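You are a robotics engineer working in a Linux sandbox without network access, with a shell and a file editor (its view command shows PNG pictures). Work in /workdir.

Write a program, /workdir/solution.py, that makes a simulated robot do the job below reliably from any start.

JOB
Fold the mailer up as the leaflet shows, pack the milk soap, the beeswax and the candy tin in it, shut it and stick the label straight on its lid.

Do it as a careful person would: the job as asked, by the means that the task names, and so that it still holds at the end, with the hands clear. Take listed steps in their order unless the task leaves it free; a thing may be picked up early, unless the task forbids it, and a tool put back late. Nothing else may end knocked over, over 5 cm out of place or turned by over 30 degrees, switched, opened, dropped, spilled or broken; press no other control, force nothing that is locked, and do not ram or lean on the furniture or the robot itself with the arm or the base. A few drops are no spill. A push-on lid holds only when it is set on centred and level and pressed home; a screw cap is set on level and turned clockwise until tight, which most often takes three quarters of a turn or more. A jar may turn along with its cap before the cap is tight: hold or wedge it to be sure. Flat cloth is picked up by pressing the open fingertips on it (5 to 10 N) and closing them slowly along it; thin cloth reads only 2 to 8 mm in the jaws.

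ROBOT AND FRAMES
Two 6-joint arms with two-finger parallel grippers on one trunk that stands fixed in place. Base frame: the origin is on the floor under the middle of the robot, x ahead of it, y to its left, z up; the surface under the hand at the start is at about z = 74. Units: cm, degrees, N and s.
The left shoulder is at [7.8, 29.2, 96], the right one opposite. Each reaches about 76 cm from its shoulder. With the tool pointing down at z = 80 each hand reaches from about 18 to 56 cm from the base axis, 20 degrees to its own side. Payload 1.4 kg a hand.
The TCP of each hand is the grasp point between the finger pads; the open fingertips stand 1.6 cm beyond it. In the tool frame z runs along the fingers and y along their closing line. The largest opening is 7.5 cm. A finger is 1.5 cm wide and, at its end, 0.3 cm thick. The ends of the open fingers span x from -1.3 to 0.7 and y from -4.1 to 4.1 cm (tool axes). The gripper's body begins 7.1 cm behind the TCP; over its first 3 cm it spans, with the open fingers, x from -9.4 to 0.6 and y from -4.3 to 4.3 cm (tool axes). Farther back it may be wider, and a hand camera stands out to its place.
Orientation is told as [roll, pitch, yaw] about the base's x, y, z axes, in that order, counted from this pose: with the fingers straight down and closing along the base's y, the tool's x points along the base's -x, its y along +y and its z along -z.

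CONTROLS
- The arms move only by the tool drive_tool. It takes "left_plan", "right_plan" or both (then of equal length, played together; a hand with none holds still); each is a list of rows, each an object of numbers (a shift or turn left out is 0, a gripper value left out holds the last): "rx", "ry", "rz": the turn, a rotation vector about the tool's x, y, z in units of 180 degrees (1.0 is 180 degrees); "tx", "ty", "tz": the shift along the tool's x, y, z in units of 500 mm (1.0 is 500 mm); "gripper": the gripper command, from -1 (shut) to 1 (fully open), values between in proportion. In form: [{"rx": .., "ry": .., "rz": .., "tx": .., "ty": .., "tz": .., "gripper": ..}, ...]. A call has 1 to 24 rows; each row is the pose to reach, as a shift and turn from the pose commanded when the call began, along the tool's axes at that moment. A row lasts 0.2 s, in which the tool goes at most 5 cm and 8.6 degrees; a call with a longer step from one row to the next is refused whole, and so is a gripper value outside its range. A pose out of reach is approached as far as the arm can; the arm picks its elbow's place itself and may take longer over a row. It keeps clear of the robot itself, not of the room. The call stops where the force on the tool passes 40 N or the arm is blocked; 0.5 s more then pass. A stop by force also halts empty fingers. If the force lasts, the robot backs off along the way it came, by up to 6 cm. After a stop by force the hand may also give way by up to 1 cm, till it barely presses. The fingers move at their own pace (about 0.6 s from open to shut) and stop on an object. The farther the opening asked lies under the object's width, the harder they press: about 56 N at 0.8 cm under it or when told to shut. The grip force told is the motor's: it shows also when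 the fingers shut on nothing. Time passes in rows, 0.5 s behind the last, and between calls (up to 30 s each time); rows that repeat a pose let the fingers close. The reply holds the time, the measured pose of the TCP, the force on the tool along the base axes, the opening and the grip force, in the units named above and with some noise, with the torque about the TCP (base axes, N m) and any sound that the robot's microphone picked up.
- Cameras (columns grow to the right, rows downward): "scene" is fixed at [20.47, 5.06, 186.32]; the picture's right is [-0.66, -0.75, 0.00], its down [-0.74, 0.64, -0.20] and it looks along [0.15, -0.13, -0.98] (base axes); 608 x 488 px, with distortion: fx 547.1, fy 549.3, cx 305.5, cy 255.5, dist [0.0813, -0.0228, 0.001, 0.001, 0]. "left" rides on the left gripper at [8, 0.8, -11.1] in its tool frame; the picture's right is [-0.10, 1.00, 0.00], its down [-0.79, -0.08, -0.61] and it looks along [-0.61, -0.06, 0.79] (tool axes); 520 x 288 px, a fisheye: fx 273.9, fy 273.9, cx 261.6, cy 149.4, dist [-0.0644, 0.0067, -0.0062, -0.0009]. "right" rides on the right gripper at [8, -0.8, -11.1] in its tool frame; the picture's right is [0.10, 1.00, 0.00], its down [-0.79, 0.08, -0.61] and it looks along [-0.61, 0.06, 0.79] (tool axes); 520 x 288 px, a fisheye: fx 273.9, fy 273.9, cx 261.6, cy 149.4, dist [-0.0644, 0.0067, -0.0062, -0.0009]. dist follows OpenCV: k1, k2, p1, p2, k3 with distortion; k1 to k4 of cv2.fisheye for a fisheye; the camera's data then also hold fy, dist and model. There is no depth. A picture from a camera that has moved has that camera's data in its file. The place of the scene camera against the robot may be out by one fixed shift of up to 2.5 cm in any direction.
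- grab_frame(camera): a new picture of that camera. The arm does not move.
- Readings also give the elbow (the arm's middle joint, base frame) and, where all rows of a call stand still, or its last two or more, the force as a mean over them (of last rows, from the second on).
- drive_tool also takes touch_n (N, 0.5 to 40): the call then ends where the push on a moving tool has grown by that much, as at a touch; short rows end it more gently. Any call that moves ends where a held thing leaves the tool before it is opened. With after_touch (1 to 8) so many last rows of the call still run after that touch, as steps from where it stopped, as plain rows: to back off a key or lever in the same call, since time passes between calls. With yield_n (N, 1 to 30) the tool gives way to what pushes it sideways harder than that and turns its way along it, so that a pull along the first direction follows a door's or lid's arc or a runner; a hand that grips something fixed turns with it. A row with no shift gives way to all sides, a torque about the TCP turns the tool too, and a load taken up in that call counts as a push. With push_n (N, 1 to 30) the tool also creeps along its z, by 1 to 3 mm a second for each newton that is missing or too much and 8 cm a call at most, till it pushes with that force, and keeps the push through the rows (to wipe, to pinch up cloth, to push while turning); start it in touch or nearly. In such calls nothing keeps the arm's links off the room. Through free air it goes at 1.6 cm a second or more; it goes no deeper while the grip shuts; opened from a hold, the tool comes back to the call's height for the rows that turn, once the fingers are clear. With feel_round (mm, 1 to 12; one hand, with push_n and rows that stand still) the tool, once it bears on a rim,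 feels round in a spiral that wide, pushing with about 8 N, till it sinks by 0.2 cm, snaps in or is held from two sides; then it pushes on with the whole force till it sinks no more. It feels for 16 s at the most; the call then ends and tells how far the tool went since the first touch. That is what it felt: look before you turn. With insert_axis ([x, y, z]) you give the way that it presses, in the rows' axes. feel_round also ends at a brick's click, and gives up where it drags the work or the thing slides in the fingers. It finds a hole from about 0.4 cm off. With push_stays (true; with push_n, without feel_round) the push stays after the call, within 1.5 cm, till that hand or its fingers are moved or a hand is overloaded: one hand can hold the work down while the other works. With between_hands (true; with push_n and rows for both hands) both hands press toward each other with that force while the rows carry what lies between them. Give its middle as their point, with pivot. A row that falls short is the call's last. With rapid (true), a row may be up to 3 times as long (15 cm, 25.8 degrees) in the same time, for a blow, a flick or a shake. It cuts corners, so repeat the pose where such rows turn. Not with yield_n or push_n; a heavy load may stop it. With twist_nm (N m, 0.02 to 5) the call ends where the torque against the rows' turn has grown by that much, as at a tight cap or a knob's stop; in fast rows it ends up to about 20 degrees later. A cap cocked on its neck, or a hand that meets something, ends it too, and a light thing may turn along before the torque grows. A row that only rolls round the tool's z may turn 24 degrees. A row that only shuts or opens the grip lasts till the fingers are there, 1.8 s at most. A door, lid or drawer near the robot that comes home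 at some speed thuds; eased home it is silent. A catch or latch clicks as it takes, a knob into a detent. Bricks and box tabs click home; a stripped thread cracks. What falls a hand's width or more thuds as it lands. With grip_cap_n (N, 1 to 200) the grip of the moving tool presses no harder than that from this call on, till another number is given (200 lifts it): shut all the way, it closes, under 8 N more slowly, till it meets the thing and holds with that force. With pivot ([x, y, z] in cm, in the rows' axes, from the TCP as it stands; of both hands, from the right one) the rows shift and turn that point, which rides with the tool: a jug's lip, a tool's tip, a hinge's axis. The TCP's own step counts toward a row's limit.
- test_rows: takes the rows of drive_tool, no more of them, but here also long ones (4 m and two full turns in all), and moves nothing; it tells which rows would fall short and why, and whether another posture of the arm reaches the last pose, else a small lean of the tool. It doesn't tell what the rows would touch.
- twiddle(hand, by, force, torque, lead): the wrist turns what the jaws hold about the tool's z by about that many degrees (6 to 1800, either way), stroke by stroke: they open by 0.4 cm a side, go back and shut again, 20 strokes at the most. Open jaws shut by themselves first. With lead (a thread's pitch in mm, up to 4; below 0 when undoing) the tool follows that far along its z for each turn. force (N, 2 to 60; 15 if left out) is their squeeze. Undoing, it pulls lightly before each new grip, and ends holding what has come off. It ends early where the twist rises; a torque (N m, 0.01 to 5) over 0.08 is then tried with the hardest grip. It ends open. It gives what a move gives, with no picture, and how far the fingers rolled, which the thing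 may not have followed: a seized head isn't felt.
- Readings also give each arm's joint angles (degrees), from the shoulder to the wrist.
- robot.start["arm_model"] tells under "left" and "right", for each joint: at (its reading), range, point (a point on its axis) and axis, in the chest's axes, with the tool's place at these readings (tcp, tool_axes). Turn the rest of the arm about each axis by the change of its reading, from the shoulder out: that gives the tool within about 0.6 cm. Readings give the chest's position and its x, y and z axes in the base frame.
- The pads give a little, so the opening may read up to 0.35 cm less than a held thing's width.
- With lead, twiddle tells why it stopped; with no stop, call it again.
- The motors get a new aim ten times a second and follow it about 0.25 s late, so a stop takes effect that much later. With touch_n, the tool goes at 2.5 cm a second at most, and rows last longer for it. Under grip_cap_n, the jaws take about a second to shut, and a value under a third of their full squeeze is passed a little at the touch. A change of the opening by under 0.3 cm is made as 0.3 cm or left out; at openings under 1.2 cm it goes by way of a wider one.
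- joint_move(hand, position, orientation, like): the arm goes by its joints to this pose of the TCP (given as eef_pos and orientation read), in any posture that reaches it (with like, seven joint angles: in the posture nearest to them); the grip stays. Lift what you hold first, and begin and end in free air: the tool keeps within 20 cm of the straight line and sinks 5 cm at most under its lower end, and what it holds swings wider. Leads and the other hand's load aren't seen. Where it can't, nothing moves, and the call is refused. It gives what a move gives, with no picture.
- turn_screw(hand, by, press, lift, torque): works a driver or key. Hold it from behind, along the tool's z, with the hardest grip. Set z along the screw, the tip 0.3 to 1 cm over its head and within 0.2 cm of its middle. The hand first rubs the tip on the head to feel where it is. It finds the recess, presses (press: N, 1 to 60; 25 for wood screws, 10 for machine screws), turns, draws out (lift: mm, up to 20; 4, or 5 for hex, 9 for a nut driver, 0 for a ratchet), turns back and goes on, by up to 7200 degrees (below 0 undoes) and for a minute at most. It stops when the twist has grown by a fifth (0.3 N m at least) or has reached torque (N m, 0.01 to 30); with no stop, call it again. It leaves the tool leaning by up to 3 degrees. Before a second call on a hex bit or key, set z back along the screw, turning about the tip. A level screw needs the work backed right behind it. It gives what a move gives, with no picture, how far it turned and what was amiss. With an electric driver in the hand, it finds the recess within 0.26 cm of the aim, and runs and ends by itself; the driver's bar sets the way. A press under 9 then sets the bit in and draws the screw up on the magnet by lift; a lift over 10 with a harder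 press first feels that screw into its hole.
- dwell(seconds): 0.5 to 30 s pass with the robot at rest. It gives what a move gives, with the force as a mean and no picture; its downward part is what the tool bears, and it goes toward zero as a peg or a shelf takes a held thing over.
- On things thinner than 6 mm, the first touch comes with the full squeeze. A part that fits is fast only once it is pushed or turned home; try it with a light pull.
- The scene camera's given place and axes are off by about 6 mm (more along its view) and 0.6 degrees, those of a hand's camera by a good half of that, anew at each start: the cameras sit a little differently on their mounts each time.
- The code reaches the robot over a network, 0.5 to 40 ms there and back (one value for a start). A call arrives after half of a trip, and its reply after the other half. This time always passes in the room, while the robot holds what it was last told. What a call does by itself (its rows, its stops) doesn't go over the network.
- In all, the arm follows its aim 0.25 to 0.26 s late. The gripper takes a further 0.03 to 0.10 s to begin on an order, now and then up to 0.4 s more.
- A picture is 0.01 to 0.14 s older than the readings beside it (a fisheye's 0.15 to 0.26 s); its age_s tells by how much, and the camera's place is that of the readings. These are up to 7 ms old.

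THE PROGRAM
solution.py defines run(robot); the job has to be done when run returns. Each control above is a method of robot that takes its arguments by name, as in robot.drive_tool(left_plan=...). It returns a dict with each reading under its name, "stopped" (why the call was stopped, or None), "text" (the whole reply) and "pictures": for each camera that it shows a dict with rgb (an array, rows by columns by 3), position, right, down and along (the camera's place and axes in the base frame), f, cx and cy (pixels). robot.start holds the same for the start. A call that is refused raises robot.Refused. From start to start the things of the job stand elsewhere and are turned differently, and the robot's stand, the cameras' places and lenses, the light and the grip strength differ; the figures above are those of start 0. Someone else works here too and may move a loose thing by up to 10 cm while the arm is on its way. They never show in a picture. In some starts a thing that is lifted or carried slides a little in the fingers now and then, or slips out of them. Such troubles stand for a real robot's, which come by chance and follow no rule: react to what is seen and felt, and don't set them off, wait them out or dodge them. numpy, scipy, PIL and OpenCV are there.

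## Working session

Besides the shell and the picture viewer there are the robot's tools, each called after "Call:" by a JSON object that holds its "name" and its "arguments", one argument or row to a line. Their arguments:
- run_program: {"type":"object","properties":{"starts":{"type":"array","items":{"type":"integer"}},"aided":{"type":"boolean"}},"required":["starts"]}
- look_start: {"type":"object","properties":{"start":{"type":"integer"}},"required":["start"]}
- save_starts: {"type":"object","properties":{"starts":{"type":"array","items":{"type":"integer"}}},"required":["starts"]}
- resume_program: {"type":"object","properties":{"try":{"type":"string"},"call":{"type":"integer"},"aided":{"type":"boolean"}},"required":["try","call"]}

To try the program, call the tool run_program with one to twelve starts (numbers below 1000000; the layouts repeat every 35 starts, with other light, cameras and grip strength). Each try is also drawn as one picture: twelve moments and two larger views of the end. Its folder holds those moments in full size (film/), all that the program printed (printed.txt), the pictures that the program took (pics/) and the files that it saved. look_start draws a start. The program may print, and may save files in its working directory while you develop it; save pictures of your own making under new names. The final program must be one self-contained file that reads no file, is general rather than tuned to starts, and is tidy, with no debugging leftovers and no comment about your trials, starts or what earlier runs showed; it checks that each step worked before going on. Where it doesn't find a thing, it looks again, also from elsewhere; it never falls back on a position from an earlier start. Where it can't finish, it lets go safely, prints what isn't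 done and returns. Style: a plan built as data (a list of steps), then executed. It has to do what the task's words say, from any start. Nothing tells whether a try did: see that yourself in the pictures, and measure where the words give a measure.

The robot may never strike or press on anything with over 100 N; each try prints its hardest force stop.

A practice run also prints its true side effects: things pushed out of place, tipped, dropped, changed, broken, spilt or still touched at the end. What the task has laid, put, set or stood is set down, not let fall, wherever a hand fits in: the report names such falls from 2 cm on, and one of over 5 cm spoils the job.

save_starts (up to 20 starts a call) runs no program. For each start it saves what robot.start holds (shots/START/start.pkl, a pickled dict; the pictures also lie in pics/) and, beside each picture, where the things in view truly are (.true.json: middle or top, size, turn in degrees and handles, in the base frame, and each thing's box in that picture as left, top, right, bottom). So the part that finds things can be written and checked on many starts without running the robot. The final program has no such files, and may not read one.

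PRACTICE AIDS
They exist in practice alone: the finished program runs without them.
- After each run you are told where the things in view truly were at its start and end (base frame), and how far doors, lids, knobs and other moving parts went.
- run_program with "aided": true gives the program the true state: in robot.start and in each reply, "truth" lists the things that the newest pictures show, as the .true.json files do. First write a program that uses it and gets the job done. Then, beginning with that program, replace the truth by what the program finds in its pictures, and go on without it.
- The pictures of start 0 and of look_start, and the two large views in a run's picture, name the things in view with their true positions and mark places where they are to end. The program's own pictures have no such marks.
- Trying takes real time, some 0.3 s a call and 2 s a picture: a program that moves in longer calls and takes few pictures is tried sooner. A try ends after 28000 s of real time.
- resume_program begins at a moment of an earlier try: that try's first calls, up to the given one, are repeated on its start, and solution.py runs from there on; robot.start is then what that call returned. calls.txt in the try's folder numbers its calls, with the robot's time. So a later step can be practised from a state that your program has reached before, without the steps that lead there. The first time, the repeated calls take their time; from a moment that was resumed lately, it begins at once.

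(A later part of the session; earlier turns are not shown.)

```bash
cd /workdir; cat src/40_scripts.py
```

```text
# ---------------------------------------------------------------- scripts

# The entries of a script:
Move = namedtuple('Move', 'goals step turn hold options')   # straight through the hands' goals
Travel = namedtuple('Travel', 'hand goal')                  # by a free path; no goal: to rest
Scoop = namedtuple('Scoop', 'hand ahead bite roll undo')    # repeated till the edge is caught
Wait = namedtuple('Wait', 'seconds')
Folded = namedtuple('Folded', 'angles')                     # where the creases should now stand
Glance = namedtuple('Glance', '')                           # the mailer must not have moved
Holding = namedtuple('Holding', 'hand least most')          # the opening must lie in this range

# One hand's hold on the mailer while the other works: the scripts to take it, to bear down on
# it and to leave it.
Hold = namedtuple('Hold', 'hand take bear leave')


def both(goals, step=4.0, turn=6.5, hold=0, **options):
    return Move(goals, step, turn, hold, options)


def move(hand, *goals, **how):
    return both({hand: list(goals)}, **how)


def shifted(goal, shift):
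    return goal._replace(point=goal.point + shift)


def pushing(goal, force):
    return goal._replace(force=np.array(force, float))


def placed_goal(site, goal):
    """A goal given in the frame of a site, in the room's frame."""
    axes, origin = frame(site)
    return goal._replace(point=apply(axes, goal.point) + origin, axes=axes @ goal.axes,
                         force=apply(axes, goal.force))


def pointing(point, along, camera_side, width=0.0, force=ZERO):
    z = unit(along)
    x = unit(camera_side - dot(camera_side, z)[..., None] * z)
    axes = np.stack([x, np.cross(z, x), z], -1)
    return Goal(np.array(point, float), axes, width, np.array(force, float), ZERO)


def leaning(point, toward, tilt, width=0.0, force=ZERO):
    """Fingers down and tilted so that they point toward a bearing, the camera trailing."""
    c, s = cos_sin(np.asarray(tilt, float)[..., None])
    return pointing(point, s * heading(toward) - c * UP, -heading(toward), width, force)


def stance(origin, ahead, near):
    """Goals for a hand that works along `ahead` (u), with its camera on the `near` side (v).
    `tilt` lays the hand back against u and `lean` toward v; `finger` picks the leading (1) or
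    trailing (-1) pad as the contact and `corner` a point along its end."""
    origin, basis = np.array([*origin, 0.0]), np.c_[ahead, near, UP]
    handedness = round(np.linalg.det(basis))
    upright = np.array([[0, 1, 0], [1, 0, 0], [0, 0, -1.0]])

    def goal(u, v, z, tilt=0, lean=0, yaw=0, spin=0, width=0.0, force=ZERO, finger=0, corner=0):
        axes = rot(yaw * UP) @ rot(-tilt * Y) @ rot(-lean * X) @ rot(spin * UP) @ upright
        return Goal(origin + basis @ [u, v, z], basis @ axes * [1, handedness, 1], width,
                    basis @ force, np.array([corner, finger * width / 2 * handedness, 0]))
    return goal


def side_stance(hand, y=WALL_Y):
    return stance((0, SIGN[hand] * y), -SIGN[hand] * Y, -X)


def press(hand, goal, force, height):
    """Come down on a point from a height and bear on it."""
    return [move(hand, shifted(goal, UP * height), shifted(goal, UP)),
            move(hand, goal, pushing(goal, force), step=0.4)]


def scoop(hand, at, length, v):
    """Get a finger under a flat panel whose edge lies at u = -length: its pad lifts the edge by
    friction, and the hand then rolls back about a corner of the pad till the edge slides up it."""
    def pad(u, z, force=ZERO, pose=(7, 0, 8)):
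        return at(u - length, v - 0.7, z, *pose, width=3.8, force=force, finger=-1, corner=-0.7)

    down, push = (0, 0, -4), (5, 0, 0.3)
    bite = [move(hand, pad(-1.2, 3), pad(-1.2, 1.2)),
            move(hand, pad(-1.2, 0), pad(-1.2, 0, down), pad(0.1, 0, down), pad(0.1, 0, (5, 0, -4)),
                 pad(0.1, 0, push), pad(0.2, 1.3, push), step=0.4)]
    roll = move(hand, pad(0.2, 1.3, push, (38, 23, -2)), turn=5)
    ahead = pad(1, 0).point - pad(0, 0).point
    return [Travel(hand, pad(-1.2, 4)), Scoop(hand, ahead, bite, roll, move(hand, pad(-2, 3))),
            move(hand, at(1.5 - length, v, 1.2, 48, 10, width=3.8, finger=-1), step=0.6)]


def arc(at, v, radius, tilts, **pose):
    """Goals behind a wall that is hinged at u = 0 and stands at some angle."""
    def goal(angle, push=0.0):
        c, s = cos_sin(angle)
        return at(-radius * c - 0.45 * s, v, radius * s - 0.45 * c + CARD / 2,
                  np.interp(angle, *tilts), force=(push * s, 0, push * c), **pose)
    return goal


def swing(hand, behind, start, end, push):
    angles = np.linspace(start, end, 9)[1:]
    return move(hand, behind(start), *[behind(a, push) for a in angles], step=1.2, hold=2)


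def ease_off(hand, behind, start, end):
    return move(hand, *[behind(a) for a in np.linspace(start, end, 6)], step=2)


def crease(hand, behind, start):
    """Fold a wall far over and hold it there, so that it springs back to about upright."""
    return [swing(hand, behind, start, 131, 5.5),
            move(hand, behind(140, 10.5), behind(148, 13), step=1.2, hold=2), Wait(6),
            ease_off(hand, behind, 148, 75)]


# Pairs of notches in the flat blank's outline that take a fingertip each: x, y and the way out.
NOTCHES = [((6.3, 14.8, 45), (-6.3, -14.8, -135)), ((-6.3, 14.8, 135), (6.3, -14.8, -45)),
           ((23.3, 8.4, 50), (-11.7, 0, 180)), ((23.3, -8.4, -50), (-11.7, 0, 180))]


def in_notches(arms, notches, site, out=0.0, z=0.0, squeeze=0.0, down=0.0):
    """In the room's frame: the left and the right fingertip in two notches of the blank."""
    points = at_site(site, np.array([(x, y, z) + out * heading(way) for x, y, way in notches]))
    points, goals = np.moveaxis(points, -2, 0), {}
    for hand, point, opposite in zip(HANDS, points, points[::-1]):
        away = point - arms[hand].shoulder
        goals[hand] = leaning(point, bearing(away), np.clip(2.2 * (norm(away[..., :2]) - 40), 0, 36),
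                              0.0, squeeze * unit(opposite - point) - down * UP)
    return goals


def slide_blank(arms, notches, sites):
    def through(*poses, **how):
        goals = [in_notches(arms, notches, *pose) for pose in poses]
        return both({hand: [goal[hand] for goal in goals] for hand in HANDS}, **how)

    first, last = sites[0], sites[-1]
    return [*[Travel(*pair) for pair in in_notches(arms, notches, first, 2, 5).items()], Glance(),
            through((first, 2, 1.2)),
            through((first, 2, 0), (first, 2, 0, 0, 3), (first, 0, 0, 3, 3), step=0.5),
            through(*[(site, 0, 0, 3, 3) for site in sites[1:]], step=1.5, hold=1),
            through((last, 0, 0, 0, 3), (last, 1.1), (last, 1.1, 2), step=1),
            through((last, 1.1, 6))]


# For the front and back walls the mailer lies across the robot, its lid to the left.
AT_FRONT, AT_BACK = stance((-WALL_X, 0), X, Y), stance((WALL_X, 0), -X, Y)
FROM_FRONT, FROM_BACK = stance((0, 0), X, Y), stance((0, 0), -X, Y)


def lift_front_wall():
    far = FROM_BACK(-10, 3, CARD, 30, spin=90, width=7.5)
    near = FROM_BACK(-1, 3, CARD, 35, spin=90, width=7.5)
    behind = arc(AT_FRONT, 3, 4.9, ([0, 60], [48, 42]), width=3.8, finger=-1)
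    return [Travel('left', shifted(far, 4 * UP)), Glance(), *press('left', far, (-2, 0, -16), 4),
            *scoop('right', AT_FRONT, 6.45, 3),
            move('left', far, shifted(far, 2 * UP), step=1), *press('left', near, (-2, 0, -22), 2),
            swing('right', behind, 15, 58, 5), ease_off('right', behind, 58, 20),
            move('right', *[AT_FRONT(u, 3, z, 48, width=3.8, finger=-1)
                            for u, z in ((-9, 2), (-10, 6))]),
            move('left', near, shifted(near, 5 * UP)), Folded({'front': 25})]


def base_hold():
    goal = FROM_FRONT(-2.5, 0, CARD, 54)
    out = [FROM_FRONT(u, 0, z, 54) for u, z in ((-2.5, 1), (-6, 6), (-14, 7))]
    return Hold('right', [Travel('right', shifted(goal, 6 * UP)), Glance()],
                press('right', goal, (1, 0, -22), 6), [move('right', goal, *out, step=2.5)])


def lift_back_wall():
    """Raise the back wall by the far end of the lid till a finger fits behind it."""
    def under_tuck(angle, push=0.0):
        sag = min(1, angle / 20)
        x, _, z = on_panel('tuck', {'back': angle, 'lid': 14 * sag, 'tuck': 4 * sag}, 26.3, 0, -0.4)
        c, s = cos_sin(angle + 16)
        return AT_BACK(WALL_X - x, 0, z, np.interp(angle, [0, 100], [48, 30]), 22, width=4.5,
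                       finger=-1, force=(push * s, 0, push * c))

    return [*scoop('left', AT_BACK, 23.35, 0),
            move('left', *[under_tuck(a, 1.3) for a in np.linspace(5, 110, 12)], step=2.5, hold=2),
            move('left', *[under_tuck(a) for a in np.linspace(95, 48, 4)],
                 AT_BACK(-20, 0, 21, 40, 25, width=4.5, finger=-1), AT_BACK(-22, 0, 12, 55, 25)),
            Folded({'back': 50})]


def fold_back_wall():
    behind = arc(AT_BACK, 0, 5.3, ([40, 90, 135, 160], [62, 50, 25, 15]), lean=15)
    return [Travel('left', AT_BACK(-15, 0, 7, 62, 20)), move('left', AT_BACK(-12, 0, 6, 62, 15)),
            *crease('left', behind, 32),
            move('left', AT_BACK(-9, 0, 6, 45, 15), AT_BACK(-16, 0, 12, 35, 15)),
            Folded({'back': 83})]


def fold_front_wall():
    inside = FROM_BACK(-2, 0, CARD, 1, 18)
    behind = arc(AT_FRONT, 0, 5.2, ([30, 130], [55, 48]))
    return [Travel('left', FROM_BACK(3, 1, 9, 3, 22)), Glance(),
            move('left', FROM_BACK(3, 0, 3, 3, 18)), *press('left', inside, (-2, 0, -20), 2),
            Travel('right', AT_FRONT(-9, 0, 4, 55)), move('right', AT_FRONT(-8, 0, 1, 55)),
            *crease('right', behind, 12), move('right', AT_FRONT(-10, 0, 9, 45)),
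            Folded({'front': 85}), move('left', inside, shifted(inside, 2 * UP),
                                        FROM_BACK(1, 1, 10, 3, 22))]


# From here on the mailer faces the robot, and one hand holds it by the front wall.
def wall_grip(hand, z=3.8, width=0.0):
    return stance((-WALL_X, 0), X, SIGN[hand] * Y)(0, 4, z, 0, 28, width=width)


def wall_hold(hand):
    grip = wall_grip(hand)
    take = [Travel(hand, wall_grip(hand, 10, 4)), Glance(), move(hand, wall_grip(hand, width=4)),
            move(hand, grip, hold=3, grip_cap_n=200), Holding(hand, 0.08, 0.8)]
    leave = [move(hand, grip), move(hand, wall_grip(hand, width=3), hold=2),
             move(hand, wall_grip(hand, 10, 3))]
    return Hold(hand, take, [move(hand, grip, pushing(grip, -18 * UP), step=0.5)], leave)


def carry(hand, sites):
    """In the room's frame: lift the front wall a little and take the mailer through the sites."""
    first, last = (placed_goal(site, wall_grip(hand)) for site in (sites[0], sites[-1]))
    lifted = [placed_goal(site, wall_grip(hand, 4.6)) for site in sites]
    return [move(hand, first, *lifted, last, step=1.5, turn=5)]


def fold_ears(hand):
    at, script = side_stance(hand, EAR_Y), []
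    for k, name, poses in ((-1, 'back', ([50, 50, 38], [15, 20, 36], [0, -8, -18])),
                           (1, 'front', ([50, 50, 48], [0, 0, 10], [0, 0, 0]))):
        def behind(angle, push=0.0, radius=4.2):
            c, s = cos_sin(angle)
            normal = np.array([s, -k * c, 0])
            point = np.array([-radius * c, k * (5.75 - radius * s), 3.3]) - 0.6 * normal
            return at(*point, *[np.interp(angle, [0, 90, 155], p) for p in poses],
                      force=push * normal)

        script += [Travel(hand, at(-11, k * 11, 4, 48, 10 - 12 * k)), move(hand, behind(-62)),
                   move(hand, *[behind(a, 2.5) for a in np.linspace(-45, 155, 12)],
                        step=1.5, hold=12),
                   move(hand, behind(120), behind(75), behind(65, radius=7), step=2.5),
                   Folded({f'{hand} {name} ear': 85})]
    return script


def right_back_wall(hand):
    """Folding the ears knocks the back wall outward; push it upright again."""
    at = side_stance(hand, EAR_Y)
    return [Travel(hand, at(-6, -14, 7, 52, 25)), move(hand, at(1.5, -14, 6.5, 52, 25)),
            move(hand, at(1.5, -8.6, 5.5, 54, 15), at(1.5, -6.4, 5.5, 54, 10, force=(0, 2.5, 0)),
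                 step=1.5, hold=3),
            move(hand, at(1.5, -9, 5.5, 54, 15), at(-8, -9, 7, 52, 15)), Folded({'back': 87})]


def lift_side_wall(hand):
    at = side_stance(hand)
    behind = arc(at, 1, 10.5, ([0, 100], [48, 30]), lean=22, width=4.5, finger=-1)
    return [*scoop(hand, at, 13.47, 1.5), swing(hand, behind, 8, 100, 1.8),
            ease_off(hand, behind, 100, 35),
            move(hand, at(-13, 1, 8, 45, 22, width=4.5, finger=-1),
                 at(-17, 1, 7, 58, 22, width=3)), Folded({hand + ' outer': 45})]


def roll_side_wall(hand):
    """The leading finger rolls the inner wall over while the trailing one backs the outer wall."""
    at = side_stance(hand)
    behind = arc(at, 1, 10.5, ([0, 100], [58, 58]), lean=22, width=3, finger=1)
    script = [Travel(hand, at(-15, 1, 7, 58, 22, width=3)),
              move(hand, at(-12, 1, 5, 58, 22, width=3, finger=1)),
              swing(hand, behind, 32, 90, 1.8)]
    for angle, tilt, width in ((25, 58, 7.4), (45, 54, 7.4), (70, 46, 7.4), (90, 38, 7.4),
                               (115, 28, 6.2), (135, 18, 4.8), (155, 8, 3.2), (180, 0, 0)):
        c, s = cos_sin(angle)
        push = 3 * min(1, (180 - angle) / 60)
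        goal = at(0.3 + 4.6 * s - 0.2 * c if width else 0.35, 1, 6.6 + 4.6 * c, tilt, 26,
                  width=width, finger=1, force=(push * c, 0, -push * s))
        script.append(move(hand, goal, step=1.2, hold=2))
    return script + [move(hand, goal._replace(width=3), hold=2),
                     move(hand, at(0.35, 4, 10, 0, 26, width=3)), Folded(side_folded(hand))]


def click_side_wall(hand):
    top = side_stance(hand)(0.35, 0.5, 6.9, 0, 8, spin=90)
    return [Travel(hand, shifted(top, 3 * UP)), Glance(), *press(hand, top, -14 * UP, 3),
            move(hand, pushing(top, -24 * UP), hold=3), move(hand, top, shifted(top, 3 * UP))]


def item_grip(item, lean, back=0.0):
    """In an item's frame: the open fingers on either side of it, or drawn back from there."""
    goal = leaning(0.8 * UP, 0, lean, item.width + 2.4)
    return shifted(goal, -back * goal.axes[:, 2])


def pick_up(item, lean, squeeze):
    shut = item_grip(item, lean)._replace(width=0.0)
    holding = Holding('left', item.width - 0.7, item.width + 0.5)
    return [move('left', item_grip(item, lean, 2.5)), move('left', item_grip(item, lean), step=0.8),
            move('left', shut, hold=6, grip_cap_n=squeeze), holding,
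            move('left', shifted(shut, 3 * UP), step=0.8), holding]


def set_down(item, lean):
    shut = item_grip(item, lean)._replace(width=0.0)
    return [Travel('left', shifted(shut, 3 * UP)), move('left', shut, step=0.7, hold=1),
            move('left', item_grip(item, lean), hold=3), move('left', item_grip(item, lean, 6))]


def rake(item, tilt, camera_side):
    """Reach over a far item, with x pointing away from the shoulder, and draw it nearer."""
    at = stance((0, 0), X, camera_side * Y)
    beyond = item.length / 2 + item.height * np.tan(np.radians(tilt)) + 0.5
    return [Travel('left', at(beyond - 2, 0, 5, tilt)),
            *press('left', at(beyond, 0, 0, tilt), -2 * UP, 3),
            move('left', at(beyond - 15, 0, 0, tilt, force=-2 * UP), step=1.5),
            move('left', at(beyond - 13, 0, 1, tilt), at(beyond - 13, 0, 6, tilt))]


def put_in(item, lean):
    hand, (y, nudged) = 'left', item.place

    def at(y, z, width=0.0, x=0.35):
        return leaning([x, y, z], 0, lean, width)

    script = [Travel(hand, at(15, 4.5, x=-3)), Glance(),
              move(hand, at(14.5, 9.6, x=-2), at(y, 9.6, x=-1), at(y, 8), step=3),
              move(hand, at(y, 3), step=1.5),
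              Holding(hand, item.width - 0.7, item.width + 0.5),
              move(hand, at(y, 1.05), step=0.6, hold=2),
              move(hand, at(y, 1, item.width + 0.7), hold=3),
              move(hand, at(y, 3.3, item.width + 0.7), step=1.2)]
    end = at(y, 9.5, item.width + 0.7, -1)
    if nudged != y:
        side, half = np.sign(y), item.width / 2
        beside, touching = y - side * (half + 1.5), nudged - side * (half + 0.35)
        end = at(beside, 9.5, x=-1)
        script += [move(hand, at(y, 3.4), at(beside, 3.4), hold=1),
                   move(hand, at(beside, 1.1), at(touching, 1.1), at(beside, 1.3), step=0.7)]
    return script + [move(hand, end)]


WING_SLANT = {'left': 37, 'right': 33}   # unlike, so that the wrists pass above one another


def wing_grip(hand, wing, lid, width=0.0, out=0.0, reach=3.9):
    axes, shift = fold_panels({'back': 89, 'lid': lid + 1, hand + ' wing': wing})[hand + ' wing']
    c, s = cos_sin(WING_SLANT[hand])
    along = np.array([-c, -SIGN[hand] * s, 0])
    point = np.array([LID_HINGE + 6.3, SIGN[hand] * (WING_Y + reach), 0]) - out * along
    return pointing(axes @ point + shift, axes @ along, axes @ [-s, SIGN[hand] * c, 0], width)


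def fold_wings():
    """Pinch both wings, twist them in and lower the lid by them till they are inside the walls."""
    def wings(*poses, **how):
        return both({hand: [wing_grip(hand, *pose) for pose in poses] for hand in HANDS}, **how)

    return [*[Travel(hand, wing_grip(hand, 0, -4, 3.5, reach=9.5)) for hand in HANDS], Glance(),
            wings((0, -4, 3.5), step=1.2), wings((0, -4), hold=3, grip_cap_n=200),
            *[Holding(hand, 0.08, 0.8) for hand in HANDS],
            wings((15, -4), (30, -4), (45, -2), turn=5, hold=1),
            wings((60, 1), (75, 5), (88, 10), (95, 16), turn=5, hold=1),
            wings((95, 24), (95, 30), turn=5, hold=1), wings((94, 36), (92, 42), turn=5, hold=1),
            Folded({'lid': 39, 'left wing': 90, 'right wing': 90})]


def leave_wing(hand):
    return [move(hand, wing_grip(hand, 92, 42, 1.4), hold=2),
            move(hand, wing_grip(hand, 92, 42, 1.4, 4.5), step=1.5)]


def straddle(lid, tuck, radius, push=0.0, lean=10, tilt=25, above=0.0, y=0.0, width=None):
    """The right hand astride the lid's front crease, its nearer pad on the tuck flap."""
    angles = {'back': 90, 'lid': lid, 'tuck': tuck}
    point = on_panel('tuck', angles, TUCK_HINGE + radius, y, -CARD / 2 - above)
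    if width is None and tuck <= 52:
        width = 6.0
    elif width is None:
        normal = np.array([np.cos(np.radians(lid)), 0, np.sin(np.radians(lid))])
        depth = normal @ (on_panel('lid', angles, 20, 0, -CARD / 2) - point)
        width = float(np.clip(depth / np.cos(np.radians(lid - lean)), 0, 7.5))
    c, s = cos_sin(lid + tuck)
    axes = rot(-lean * Y) @ rot(tilt * X) @ np.array([[0, -1, 0], [-1, 0, 0], [0, 0, -1.0]])
    return Goal(point, axes, width, -push * np.array([c, 0, s]), Y * width / 2)


def lid_stop(x, y, z, push=0.0, toward=35, pitch=27):
    """The left fingertip on the left wall, where it bars the wing and holds the box down."""
    c, s = cos_sin(pitch)
    return pointing([x, y, z], c * heading(-toward) - s * UP, heading(-90 - toward), 0.0,
                    -push * UP)


def fold_tuck():
    """The right hand keeps the lid down while the left one becomes its stop, then folds the flap."""
    def hover(above, y):
        return straddle(42, 0, 5, tilt=45, above=above, y=y, width=2)

    def folding(lid, tuck, radius, push):
        return straddle(lid, tuck, radius, push, np.interp(tuck, [80, 124], [10, 20]),
                        np.interp(tuck, [0, 60], [40, 25]))

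    script = [*leave_wing('right'),
              move('right', shifted(wing_grip('right', 92, 42, 1.4, 4.5), -8 * Y),
                   hover(2, -12), hover(2, -2)), move('right', hover(0.5, -2), step=1),
              *leave_wing('left'), move('left', lid_stop(-6, 12.5, 9.5, toward=40)),
              move('left', lid_stop(-5.6, 9, 8.2), lid_stop(-4.3, 7.2, 7.5),
                   lid_stop(-3.5, 6.9, 6.4), lid_stop(-3.5, 6.9, 6.4, 12), step=0.6),
              move('right', folding(42, 0, 5.1, 1), folding(46, 8, 5.1, 3.5), step=0.7, hold=1)]
    return script + [move('right', folding(46, *stage), step=0.7, hold=1) for stage in (
        (22, 5.1, 5.5), (36, 5.1, 6), (50, 5, 6.5), (65, 4.9, 6.5), (80, 4.7, 6), (95, 4.5, 5),
        (112, 4.2, 4))]


def shut_lid():
    """With flap and lid between the fingers, lower the flap into the box and press the lid home."""
    def lowering(lid, tuck, push):
        goal = straddle(lid, tuck, 4, lean=max(20, lid + tuck / 2 - 92))
        return pushing(goal, -push * UP)

    def on_lid(lid, width, lean, push):
        point = on_panel('lid', {'back': 90, 'lid': lid}, LID_HINGE + 8.2, 0, -CARD / 2)
        return Goal(point, straddle(lid, 0, 0, lean=lean).axes, width, -push * UP, -Y * width / 2)

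    lowered = [(50, 122), (55, 122), (60, 120), (64, 118)]
    pressed = [(65, 5.1, 18, 3), (68, 6, 8, 3.5), (74, 7.4, 0, 4), (82, 7.4, 0, 5), (90, 7.4, 0, 6),
               (90, 7.4, 0, 14)]
    return [move('right', lowering(46, 122, 2), hold=1),
            move('left', lid_stop(-3.6, 6.9, 6.4), lid_stop(-4.6, 7.6, 7.3),
                 lid_stop(-5.4, 9.8, 8.2), lid_stop(-4, 16, 10, 0, 30, 35), step=1),
            *[move('right', lowering(*stage, 3.5), step=0.6, hold=1) for stage in lowered],
            *[move('right', on_lid(*stage), step=0.6, hold=2) for stage in pressed],
            move('right', on_lid(90, 7.4, 0, 0), shifted(on_lid(90, 7.4, 0, 0), 4 * UP)),
            Folded(SHUT_BOX)]


def label_grip(x, z, pitch, camera_side, width=0.0, back=0.0):
    """Fingers above and below the near end of a label that lies along x."""
    c, s = cos_sin(pitch)
    along = c * X - s * UP
    return pointing(np.array([x, 0, z]) - back * along, along, camera_side * Y, width)


def peel_label(pitch, camera_side, pull):
    """In the frame of the label on its feeder."""
    def grip(x=0.0, z=0.0, width=0.0, back=0.0):
        return label_grip(x - 3, FEEDER_SIZE[2] + z, pitch, camera_side, width, back)

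    return [Travel('right', grip(0, 2, 3, 6)),
            move('right', grip(0, 0, 3, 3), grip(width=3), step=1, hold=1),
            move('right', grip(), hold=4, grip_cap_n=200),
            move('right', grip(-0.5, 0.5), grip(-1.5, 1), grip(-1.5 - 0.3 * pull, 2.5),
                 grip(-1.5 - pull, 5), grip(-1.5 - pull, 9), step=1)]


def dab(x, y, z=0.0, width=0.0):
    return leaning([x, y, LID_TOP + z], -90, 36, width)


def lay_label(pitch, camera_side):
    """Set the label's far end on the lid, lay it down, hold it there and slide the fingers off."""
    def grip(x, z, width=0.0):
        return label_grip(x, LID_TOP + z, pitch, camera_side, width)

    c, s = cos_sin(pitch + 7)
    x, z = 4.3 - 7.7 * c, 7.7 * s
    upward = np.array([np.sin(np.radians(pitch)), 0, np.cos(np.radians(pitch))])
    opened = shifted(grip(-2.9, 1, 1.3), 0.6 * upward)
    return [Travel('right', grip(x, z + 3)), Glance(),
            move('right', grip(x, z), grip(x, z - 1.2), grip(-2.4, 2.2), grip(-2.9, 1),
                 step=0.7, hold=1),
            Travel('left', dab(3, 0, 3)), *press('left', dab(3, 0), -6 * UP, 3),
            move('right', opened, hold=3), move('right', shifted(opened, -4.5 * X), step=0.6),
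            move('right', shifted(opened, 4 * UP - 6 * X)), Travel('right', None),
            move('left', dab(3, 0), dab(3, 0, 2))]


def press_label():
    script = [Travel('left', dab(2, 0, 2.5, 3.4))]
    for x, y in product((2, -2), (-2.2, 0, 2.2)):
        on, over = dab(x, y, 0, 3.4), dab(x, y, 1.3, 3.4)
        script.append(move('left', over, on, pushing(on, -10 * UP), on, over, step=0.8))
    return script + [move('left', dab(-2, 2.2, 4, 3.4))]
```

```bash
cd /workdir; cat src/50_planner.py
```

```text
# ---------------------------------------------------------------- rehearsing and placing

def stack(goals):
    return Goal(*map(np.array, zip(*goals)))


def interpolate(starts, goals, step, turn):
    """Tracks of equal length from each hand's start through its goals."""
    tracks, starts = {hand: [] for hand in goals}, dict(starts)
    for ends in zip(*goals.values()):
        legs, count = [], 1
        for hand, b in zip(goals, ends):
            a, starts[hand] = starts[hand], b
            if a.width == b.width:
                a = a._replace(point=a.point + a.axes @ (b.offset - a.offset), offset=b.offset)
            spin = turn_between(a.axes, b.axes)
            count = max(count, norm(b.point - a.point) / step, norm(spin) / turn,
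                        norm(b.force - a.force) / 4, abs(b.width - a.width) / 2)
            legs.append((hand, a, b, spin))
        for f in np.linspace(0, 1, int(np.ceil(count - 1e-6)) + 1)[1:]:
            for hand, a, b, spin in legs:
                mixed = Goal(*[p + f * (q - p) for p, q in zip(a, b)])
                tracks[hand].append(mixed._replace(axes=a.axes @ rot(f * spin)))
    return tracks


def moments(script):
    """Where the hands are in the course of a script, without those that differ little."""
    now, kept = {}, []

    def note():
        last = kept[-1] if kept else {}
        if now and (set(now) != set(last) or any(
                norm(g.point - last[h].point) + norm(turn_between(g.axes, last[h].axes)) / 4
                + norm(g.force - last[h].force) / 2 > 2 for h, g in now.items())):
            kept.append(dict(now))

    for entry in script:
        if isinstance(entry, Travel):
            now[entry.hand] = entry.goal
            now = {hand: goal for hand, goal in now.items() if goal}
            note()
        moves = entry.bite + [entry.roll] if isinstance(entry, Scoop) else [entry]
        for goals in [m.goals for m in moves if isinstance(m, Move)]:
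            tracks = interpolate({h: now.get(h, goals[h][0]) for h in goals}, goals, 2, 8)
            for row in zip(*tracks.values()):
                now.update(zip(tracks, row))
                note()
    return kept


def in_batches(function, values, size):
    return np.concatenate([function(values[k:k + size]) for k in range(0, len(values), size)])


def walk_back(previous, node):
    """The nodes of a shortest path, from its start to this node."""
    chain = [node]
    while previous[chain[0]] >= 0:
        chain.insert(0, previous[chain[0]])
    return chain


def block_distance(points, site, size):
    """Distance of points from a block that stands on the table."""
    axes, origin = frame(site)
    local = (points - origin) @ axes - UP * size[2] / 2
    return norm(np.maximum(abs(local) - np.divide(size, 2), 0))


class Room:
    """What the arms and the mailer have to keep clear of, and the reckoning of how well they do.
    Every `slack` is a margin in about cm: below zero the thing cannot be done."""
    TRUNK_FRONT, TRUNK_TOP = 16.6, 86.0

    def __init__(self):
        self.arms = {hand: Arm(hand) for hand in HANDS}
        self.near, self.right, self.left = 0.0, -80.0, 80.0
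        self.leaflet = np.array([200.0, 0, 0])   # the middle of its foot, and the foot's slope
        self.label, self.items = None, {}
        self.site, self.angles, self.card = None, FLAT, KDTree([ZERO])

    def place_mailer(self, site, angles):
        self.site, self.angles = site, angles
        self.card = KDTree(at_site(site, surface_points(angles)))

    def surroundings(self):
        """The part of the table that the mailer and the hands round it take up."""
        return KDTree(self.site[:2] + 14 * heading(np.arange(0, 360, 10.0))[:, :2])

    def off_leaflet(self, points):
        x, y, z = np.moveaxis(points - [*self.leaflet[:2], TABLE], -1, 0)
        return np.maximum(0.87 * (self.leaflet[2] * y - x) + 0.45 * z, abs(y) - 23)

    def distance(self, points):
        """Distance of points from the feeder, the leaning leaflet and the walls."""
        distance = np.minimum(self.off_leaflet(points), 68 - abs(points[..., 1]))
        if self.label is None:
            return distance
        feeder = self.label + np.r_[heading(self.label[2])[:2] * (FEEDER_BEHIND_LABEL - 1.2), 0]
        return np.minimum(distance, block_distance(points, feeder, FEEDER_SIZE + 2.4 * X))

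    def clearance(self, hull, parts=slice(None)):
        around = (self.distance(hull_points(hull, 4)).min(-1) - HULL_RADIUS)[..., parts].min(-1)
        above = (hull[..., 2].min(-1) - TABLE - HULL_RADIUS)[..., PAST_FINGERS].min(-1)
        return np.minimum(around - 0.5, above + 0.5)

    def loose_clearance(self, hull, without=None):
        """How far hulls keep from the mailer and the items."""
        points = hull_points(hull, 6)
        distance = self.card.query(points, distance_upper_bound=10)[0]
        for name in self.items.keys() - {without}:
            distance = np.minimum(distance, block_distance(points, self.items[name], ITEMS[name][:3]))
        return (distance.min(-1) - HULL_RADIUS).min(-1)

    def trunk_clearance(self, hull):
        outside = np.maximum(hull[..., 0] - self.TRUNK_FRONT, hull[..., 2] - self.TRUNK_TOP)
        return (outside.min(-1) - HULL_RADIUS).min(-1)

    def hand_slack(self, hand, goal, parts=slice(None)):
        """The slack of one arm at goals in the room's frame, and its true and commanded hulls."""
        arm = self.arms[hand]
        q, reach = arm.joints(goal)
        sent = q + arm.preload(q, goal)
        true, told = arm.hull(arm.posture(q), goal.width), arm.hull(arm.nominal(sent), goal.width)
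        bent = (np.minimum(q, sent)[..., 2] - FOREARM_KINK - 12) / 6
        off_table = goal.point[..., 0] - self.near - 0.5 + 5 * np.maximum(
            goal.point[..., 2] - TABLE - 1, 0)
        slacks = [reach + 0.5, bent, (joint_slack(sent) - 1) / 3, (joint_slack(q) - 1) / 3,
                  self.clearance(true, parts), self.trunk_clearance(told), off_table]
        return np.min(np.broadcast_arrays(*slacks), 0), true, told

    def hands_slack(self, goals, parts=slice(None)):
        """The slack of one hand, or of both and between them, at goals in the room's frame."""
        slacks, *hulls = zip(*[self.hand_slack(*pair, parts) for pair in goals.items()])
        slack = np.min(slacks, 0)
        alive = slack > -1
        if len(goals) == 2 and alive.any():
            for left, right in hulls:
                slack[alive] = np.minimum(slack[alive], hull_gap(left[alive], right[alive]) + 0.3)
        return slack

    def slack(self, rows, sites, parts=slice(None)):
        """The slack of a script's moments (columns) with its frame at each of the sites."""
        sites = np.atleast_2d(np.asarray(sites, float))
        slack = np.zeros((len(sites), len(rows)))
        for hands in {frozenset(row) for row in rows}:
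            columns = [k for k, row in enumerate(rows) if row.keys() == hands]
            goals = {hand: stack([rows[k][hand] for k in columns]) for hand in hands}
            slack[:, columns] = in_batches(
                lambda some: self.hands_slack({hand: placed_goal(some[:, None], goal)
                                               for hand, goal in goals.items()}, parts),
                sites, 1500 // len(columns) + 1)
        return slack

    def mailer_slack(self, sites):
        """How well the mailer stands on the table at the sites, clear of the things round it."""
        card, base = surface_points(self.angles, 4.0), np.c_[PANELS['base'].outline, np.zeros(4)]
        around = in_batches(lambda some: self.distance(at_site(some, card)).min(-1), sites, 300)
        return np.minimum(around - 0.7, at_site(sites, base)[..., 0].min(-1) - self.near)


def course(arm, start, end, shares):
    """Goals on the way between two postures; the fingertips go evenly round the shoulder."""
    tips = arm.posture(np.array([start, end])).tip - arm.shoulder
    swing, radius, height = (np.interp(shares, [0, 1], ends) for ends in
                             (bearing(tips), norm(tips[:, :2]), tips[:, 2]))
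    points = arm.shoulder + radius[:, None] * heading(swing) + height[:, None] * UP
    axes = arm.posture(start + shares[:, None] * (end - start)).axes
    return Goal(points, axes, np.zeros(len(shares)), 0 * points, 0 * points)


def find_way(room, hand, start, goal, other_hull):
    """A short track through free air: the cheapest chain of courses between scattered stops."""
    arm, random = room.arms[hand], np.random.default_rng(0)

    def toll(track):
        slack, hull, _ = room.hand_slack(hand, track._replace(width=max(start.width, goal.width)))
        free = np.min([room.loose_clearance(hull), room.clearance(hull) + 1,
                       track.point[:, 2] - TABLE, hull_gap(hull, other_hull) - 0.5], 0)
        return (0.3 * np.maximum(3.5 - free, 0) ** 2 + 30 * np.maximum(0.7 - free, 0)
                + 200 * np.maximum(-slack, 0))

    ends, resting = arm.joints(stack([start, goal]))[0], arm.joints(arm.parked(45))[0]
    stops = course(arm, *ends, np.clip(random.uniform(-1, 2, 150), 0, 1))
    scatter = random.uniform([-14, -14, -2], [8, 14, 20], (150, 3)) - 6 * stops.axes[..., 2]
    stops = shifted(stops, scatter * random.uniform(0.15, 1, (150, 1)))
    q = np.r_[ends, [resting], arm.joints(stops)[0][np.argsort(toll(stops) // 2, stable=True)[:60]]]
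    tips = arm.posture(q).tip
    rows = np.maximum(norm(tips[:, None] - tips) / 4.2, abs(q[:, None] - q).max(-1) / 7)

    def leg(a, b, per_row):
        return course(arm, q[a], q[b], np.linspace(0, 1, int(per_row * rows[a, b]) + 2)[1:])

    cost, checked = rows + 1, set()
    while len(checked) < 250:
        chain = walk_back(dijkstra(cost, indices=0, return_predecessors=True)[1], 1)
        fresh = set(zip(chain, chain[1:])) - checked
        if not fresh:
            break
        for a, b in fresh:
            cost[a, b] += toll(leg(a, b, 2))[:-1].sum() + (b != 1) * toll(leg(b, b, 1))[0]
        checked |= fresh
    else:
        known = np.zeros_like(cost)
        known[tuple(zip(*checked))] = 1
        chain = walk_back(dijkstra(cost + 1e4 * (1 - known), indices=0, return_predecessors=True)[1], 1)
    track = Goal(*map(np.concatenate, zip(*[leg(a, b, 1) for a, b in zip(chain, chain[1:])])))
    widths = np.linspace(start.width, goal.width, len(track.point) + 1)[1:]
    return [*map(Goal._make, zip(*track._replace(width=widths)))][:-1] + [goal]


class Routes:
    """The cheapest ways to take the mailer anywhere else. A grip gives the hands' goals with
    the mailer at a site; on the way it may be changed for another."""
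    STEP = np.array([2.5, 2.5, 12.0])
    REGRIP = 15

    def __init__(self, room, grips):
        self.corner = np.r_[(room.site[:2] - [22, -22]) % self.STEP[:2] + [22, -22],
                            room.site[2] - 180]
        self.shape = np.array([15, 21, 31])
        sites = self.corner + self.STEP * np.indices(self.shape).reshape(3, -1).T
        standing = room.mailer_slack(sites)
        open_ = standing > min(-3, room.mailer_slack(room.site[None])[0] - 1)
        self.toll = np.full((len(grips), len(sites)), np.inf)
        for toll, grip in zip(self.toll, grips):
            slack = in_batches(lambda some: room.hands_slack(grip(some)), sites[open_], 1500)
            toll[open_] = np.where(slack > -1, 1 + 4 * np.maximum(1 - slack, 0) ** 2
                                   + 3 * np.maximum(1.5 - standing[open_], 0) ** 2, np.inf)
        nodes = np.arange(self.toll.size).reshape(-1, *self.shape)
        links = [(along[:-1], along[1:], 1) for along in (np.moveaxis(nodes, k, 0) for k in (1, 2, 3))]
        links += [(a, b, self.REGRIP) for a, b in combinations(nodes, 2)]
        a, b, length = (np.concatenate([np.broadcast_to(link[k], link[0].shape).ravel()
                                        for link in links]) for k in range(3))
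        weights = length * (self.toll.flat[a] + self.toll.flat[b]) / 2
        passable = np.isfinite(weights)
        graph = sparse.csr_matrix((weights[passable], (a[passable], b[passable])), 2 * [nodes.size])
        starts = self.cell(room.site) + len(sites) * np.arange(len(grips))
        costs, self.previous, _ = dijkstra(graph, False, starts, True, min_only=True)
        self.sites, self.costs = sites, costs.reshape(self.toll.shape)

    def cell(self, sites):
        offsets = sites - self.corner
        offsets[..., 2] %= 360
        cells = np.clip(np.round(offsets / self.STEP).astype(int), 0, self.shape - 1)
        return np.ravel_multi_index(cells.T, self.shape)

    def cost(self, sites):
        return self.costs[:, self.cell(sites)].min(0)

    def legs(self, target):
        """The way to the target as (number of the grip, sites) for each grip that it takes."""
        cell = self.cell(target)
        last = self.costs[:, cell].argmin() * len(self.sites) + cell
        grips, cells = np.divmod(walk_back(self.previous, last), len(self.sites))
        sites = self.sites[cells]
        sites = np.r_[sites, [[*target[:2], sites[-1, 2] + wrap(target[2] - sites[-1, 2])]]]
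        grips = np.r_[grips, grips[-1]]
        changes = np.flatnonzero(np.diff(grips)) + 1
        return [(grip, self.straightened(grip, some))
                for grip, some in zip(grips[np.r_[0, changes]], np.split(sites, changes))]

    def straightened(self, grip, sites):
        way, at = [sites[0]], 0
        while at < len(sites) - 1:
            for to in range(len(sites) - 1, at, -1):
                count = int(2 * abs((sites[to] - sites[at]) / self.STEP).max()) + 2
                line = np.linspace(sites[at], sites[to], count)
                tolls = [self.toll[grip, self.cell(way)].max() for way in (line, sites[at:to + 1])]
                if tolls[0] <= tolls[1] + 1:
                    break
            way, at = way + list(line[1:]), to
        return np.array(way)


def choose_site(room, rows, facing, routes):
    """The site near which a script has the most slack, if it is not too far to get to; and that
    slack. The script's moments are tried on all sites only once they have proved to be tight."""
    steps = np.array([2.0, 2.0, 6.0])
    shape = (13, 22, 11)
    sites = [32, -16, facing - 30] + steps * np.indices(shape).reshape(3, -1).T
    cost = routes.cost(sites)
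    if not np.isfinite(cost).any():
        raise Trouble('the hands find no way to move the mailer')
    slack, tried = np.clip(room.mailer_slack(sites), -3, 1), set()
    while True:
        nearby = ndimage.uniform_filter(slack.reshape(shape), 3, mode='nearest').ravel()
        best = np.argmax(slack + nearby - 0.005 * cost - 0.002 * abs(sites[:, 2] - facing))
        around = sites[best] + np.r_[[ZERO], np.diag(steps), -np.diag(steps)]
        tight = set(room.slack(rows, around).argmin(1)) - tried
        if not tight:
            return sites[best], slack[best]
        tried |= tight
        alive = slack > -3
        slack[alive] = room.slack([rows[k] for k in tight], sites[alive]).min(1).clip(-3, slack[alive])


def trodden(room, tracks):
    """The points of the table that the hands come near on their (hand, goals)."""
    points = []
    for hand, goals in tracks:
        hull = hull_points(room.hand_slack(hand, goals)[1], 4)
        points.append(hull[hull[..., 2] - HULL_RADIUS[:, None] < TABLE + 3.5])
    return np.concatenate(points)


def choose_grip(room, name, leans):
    """The item's site, turned the way that the left hand can take it, and the hand's lean."""
    item, site = ITEMS[name], room.items[name]
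    turns = np.arange(0, 360, 15 if item.length == item.width else 180)
    choices = [(site + turn * UP, lean) for turn, lean in product(turns, leans)]
    goals = stack([placed_goal(site, item_grip(item, lean, back))
                   for site, lean in choices for back in (0, 8)])
    slack, hull, _ = room.hand_slack('left', goals)
    slack = np.minimum(slack, room.loose_clearance(hull, name) + 0.7).reshape(-1, 2).min(1)
    outward = bearing(site - room.arms['left'].shoulder)
    awkward = [abs(lean - 30) / 50 + abs(wrap(site[2] - outward)) / 300 for site, lean in choices]
    best = np.argmax(np.minimum(slack, 1.5) - awkward - 10 * (slack < 0))
    return choices[best] if slack[best] >= 0 else None


def choose_parking(room, name, lean, busy):
    """A place for an item off the busy part of the table, where it is easily taken up again."""
    places = np.array(list(product(np.arange(room.near + 6, room.near + 42, 2),
                                   np.arange(22, room.left - 6, 2), [TABLE])))
    sites = np.c_[places[:, :2], bearing(places - room.arms['left'].shoulder)]
    rows = [{'left': item_grip(ITEMS[name], angle, back)} for angle in (lean, 30) for back in (0, 8)]
    apart = [norm(places[:, :2] - site[:2]) - 9.5 for other, site in room.items.items() if other != name]
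    fit_for_it = np.min([room.slack(rows, sites).min(1), room.card.query(places)[0] - 7, *apart], 0)
    score = (np.minimum(busy.query(places[:, :2])[0], 9) + 10 * np.minimum(fit_for_it - 0.5, 0)
             + 0.1 * places[:, 1] - 0.03 * norm(places[:, :2] - room.items[name][:2]))
    return sites[score.argmax()]


def viewing(arm, aim, toward, zenith, distance, spin, off_axis=28):
    """Goals at which a hand's camera looks at a point past the open fingers."""
    view = leaning(aim, toward, zenith).axes
    axes = view @ rot(np.multiply.outer(spin, UP)) @ rot(off_axis * Y)
    points = aim - np.asarray(distance)[..., None] * view[..., 2] - apply(axes, arm.seat)
    return Goal(points, axes, 7.5 + 0 * points[..., 0], 0 * points, 0 * points)


def overlook(room, hand, aim):
    """A view from well above a point."""
    ways = np.array(list(product(range(-90, 91, 30), (10, 25, 40, 55), [42], range(-180, 180, 30))))
    goals = viewing(room.arms[hand], np.array(aim), *ways.T, off_axis=20)
    slack, hull, _ = room.hand_slack(hand, goals)
    best = np.argmax(np.minimum(slack, room.loose_clearance(hull) - 2).clip(max=2) - ways[:, 1] / 100)
    return Goal(*(part[best] for part in goals))


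def choose_views(room, hand, aim, count, taken):
    """Views of a point from postures unlike one another and unlike those already taken."""
    arm, random = room.arms[hand], np.random.default_rng(len(taken))
    goals = viewing(arm, aim, *random.uniform([-180, 0, 29, -180], [180, 52, 40, 180], (3000, 4)).T)
    slack, hull, _ = room.hand_slack(hand, goals)
    q = arm.joints(goals)[0]
    free = np.flatnonzero((slack > 2.5) & (goals.point[:, 2] > TABLE + 12)
                          & (arm.sign * hull[..., 1].min((-1, -2)) > -28))
    if len(free) < count:
        raise Trouble(f'the {hand} hand finds no view of the table')
    scale, chosen = 1 / q[free].std(0), []
    for _ in range(count):
        others = np.array([arm.joints(arm.parked(0))[0], *taken, *q[chosen]])
        novelty = norm((q[free, None] - others) * scale).min(1)
        detour = abs(q[free] - (q[chosen[-1]] if chosen else others[0])).max(1)
        chosen.append(free[np.argmax(novelty - np.maximum(detour - 70, 0) / 20)])
    return [Goal(*(part[k] for part in goals)) for k in chosen]
```

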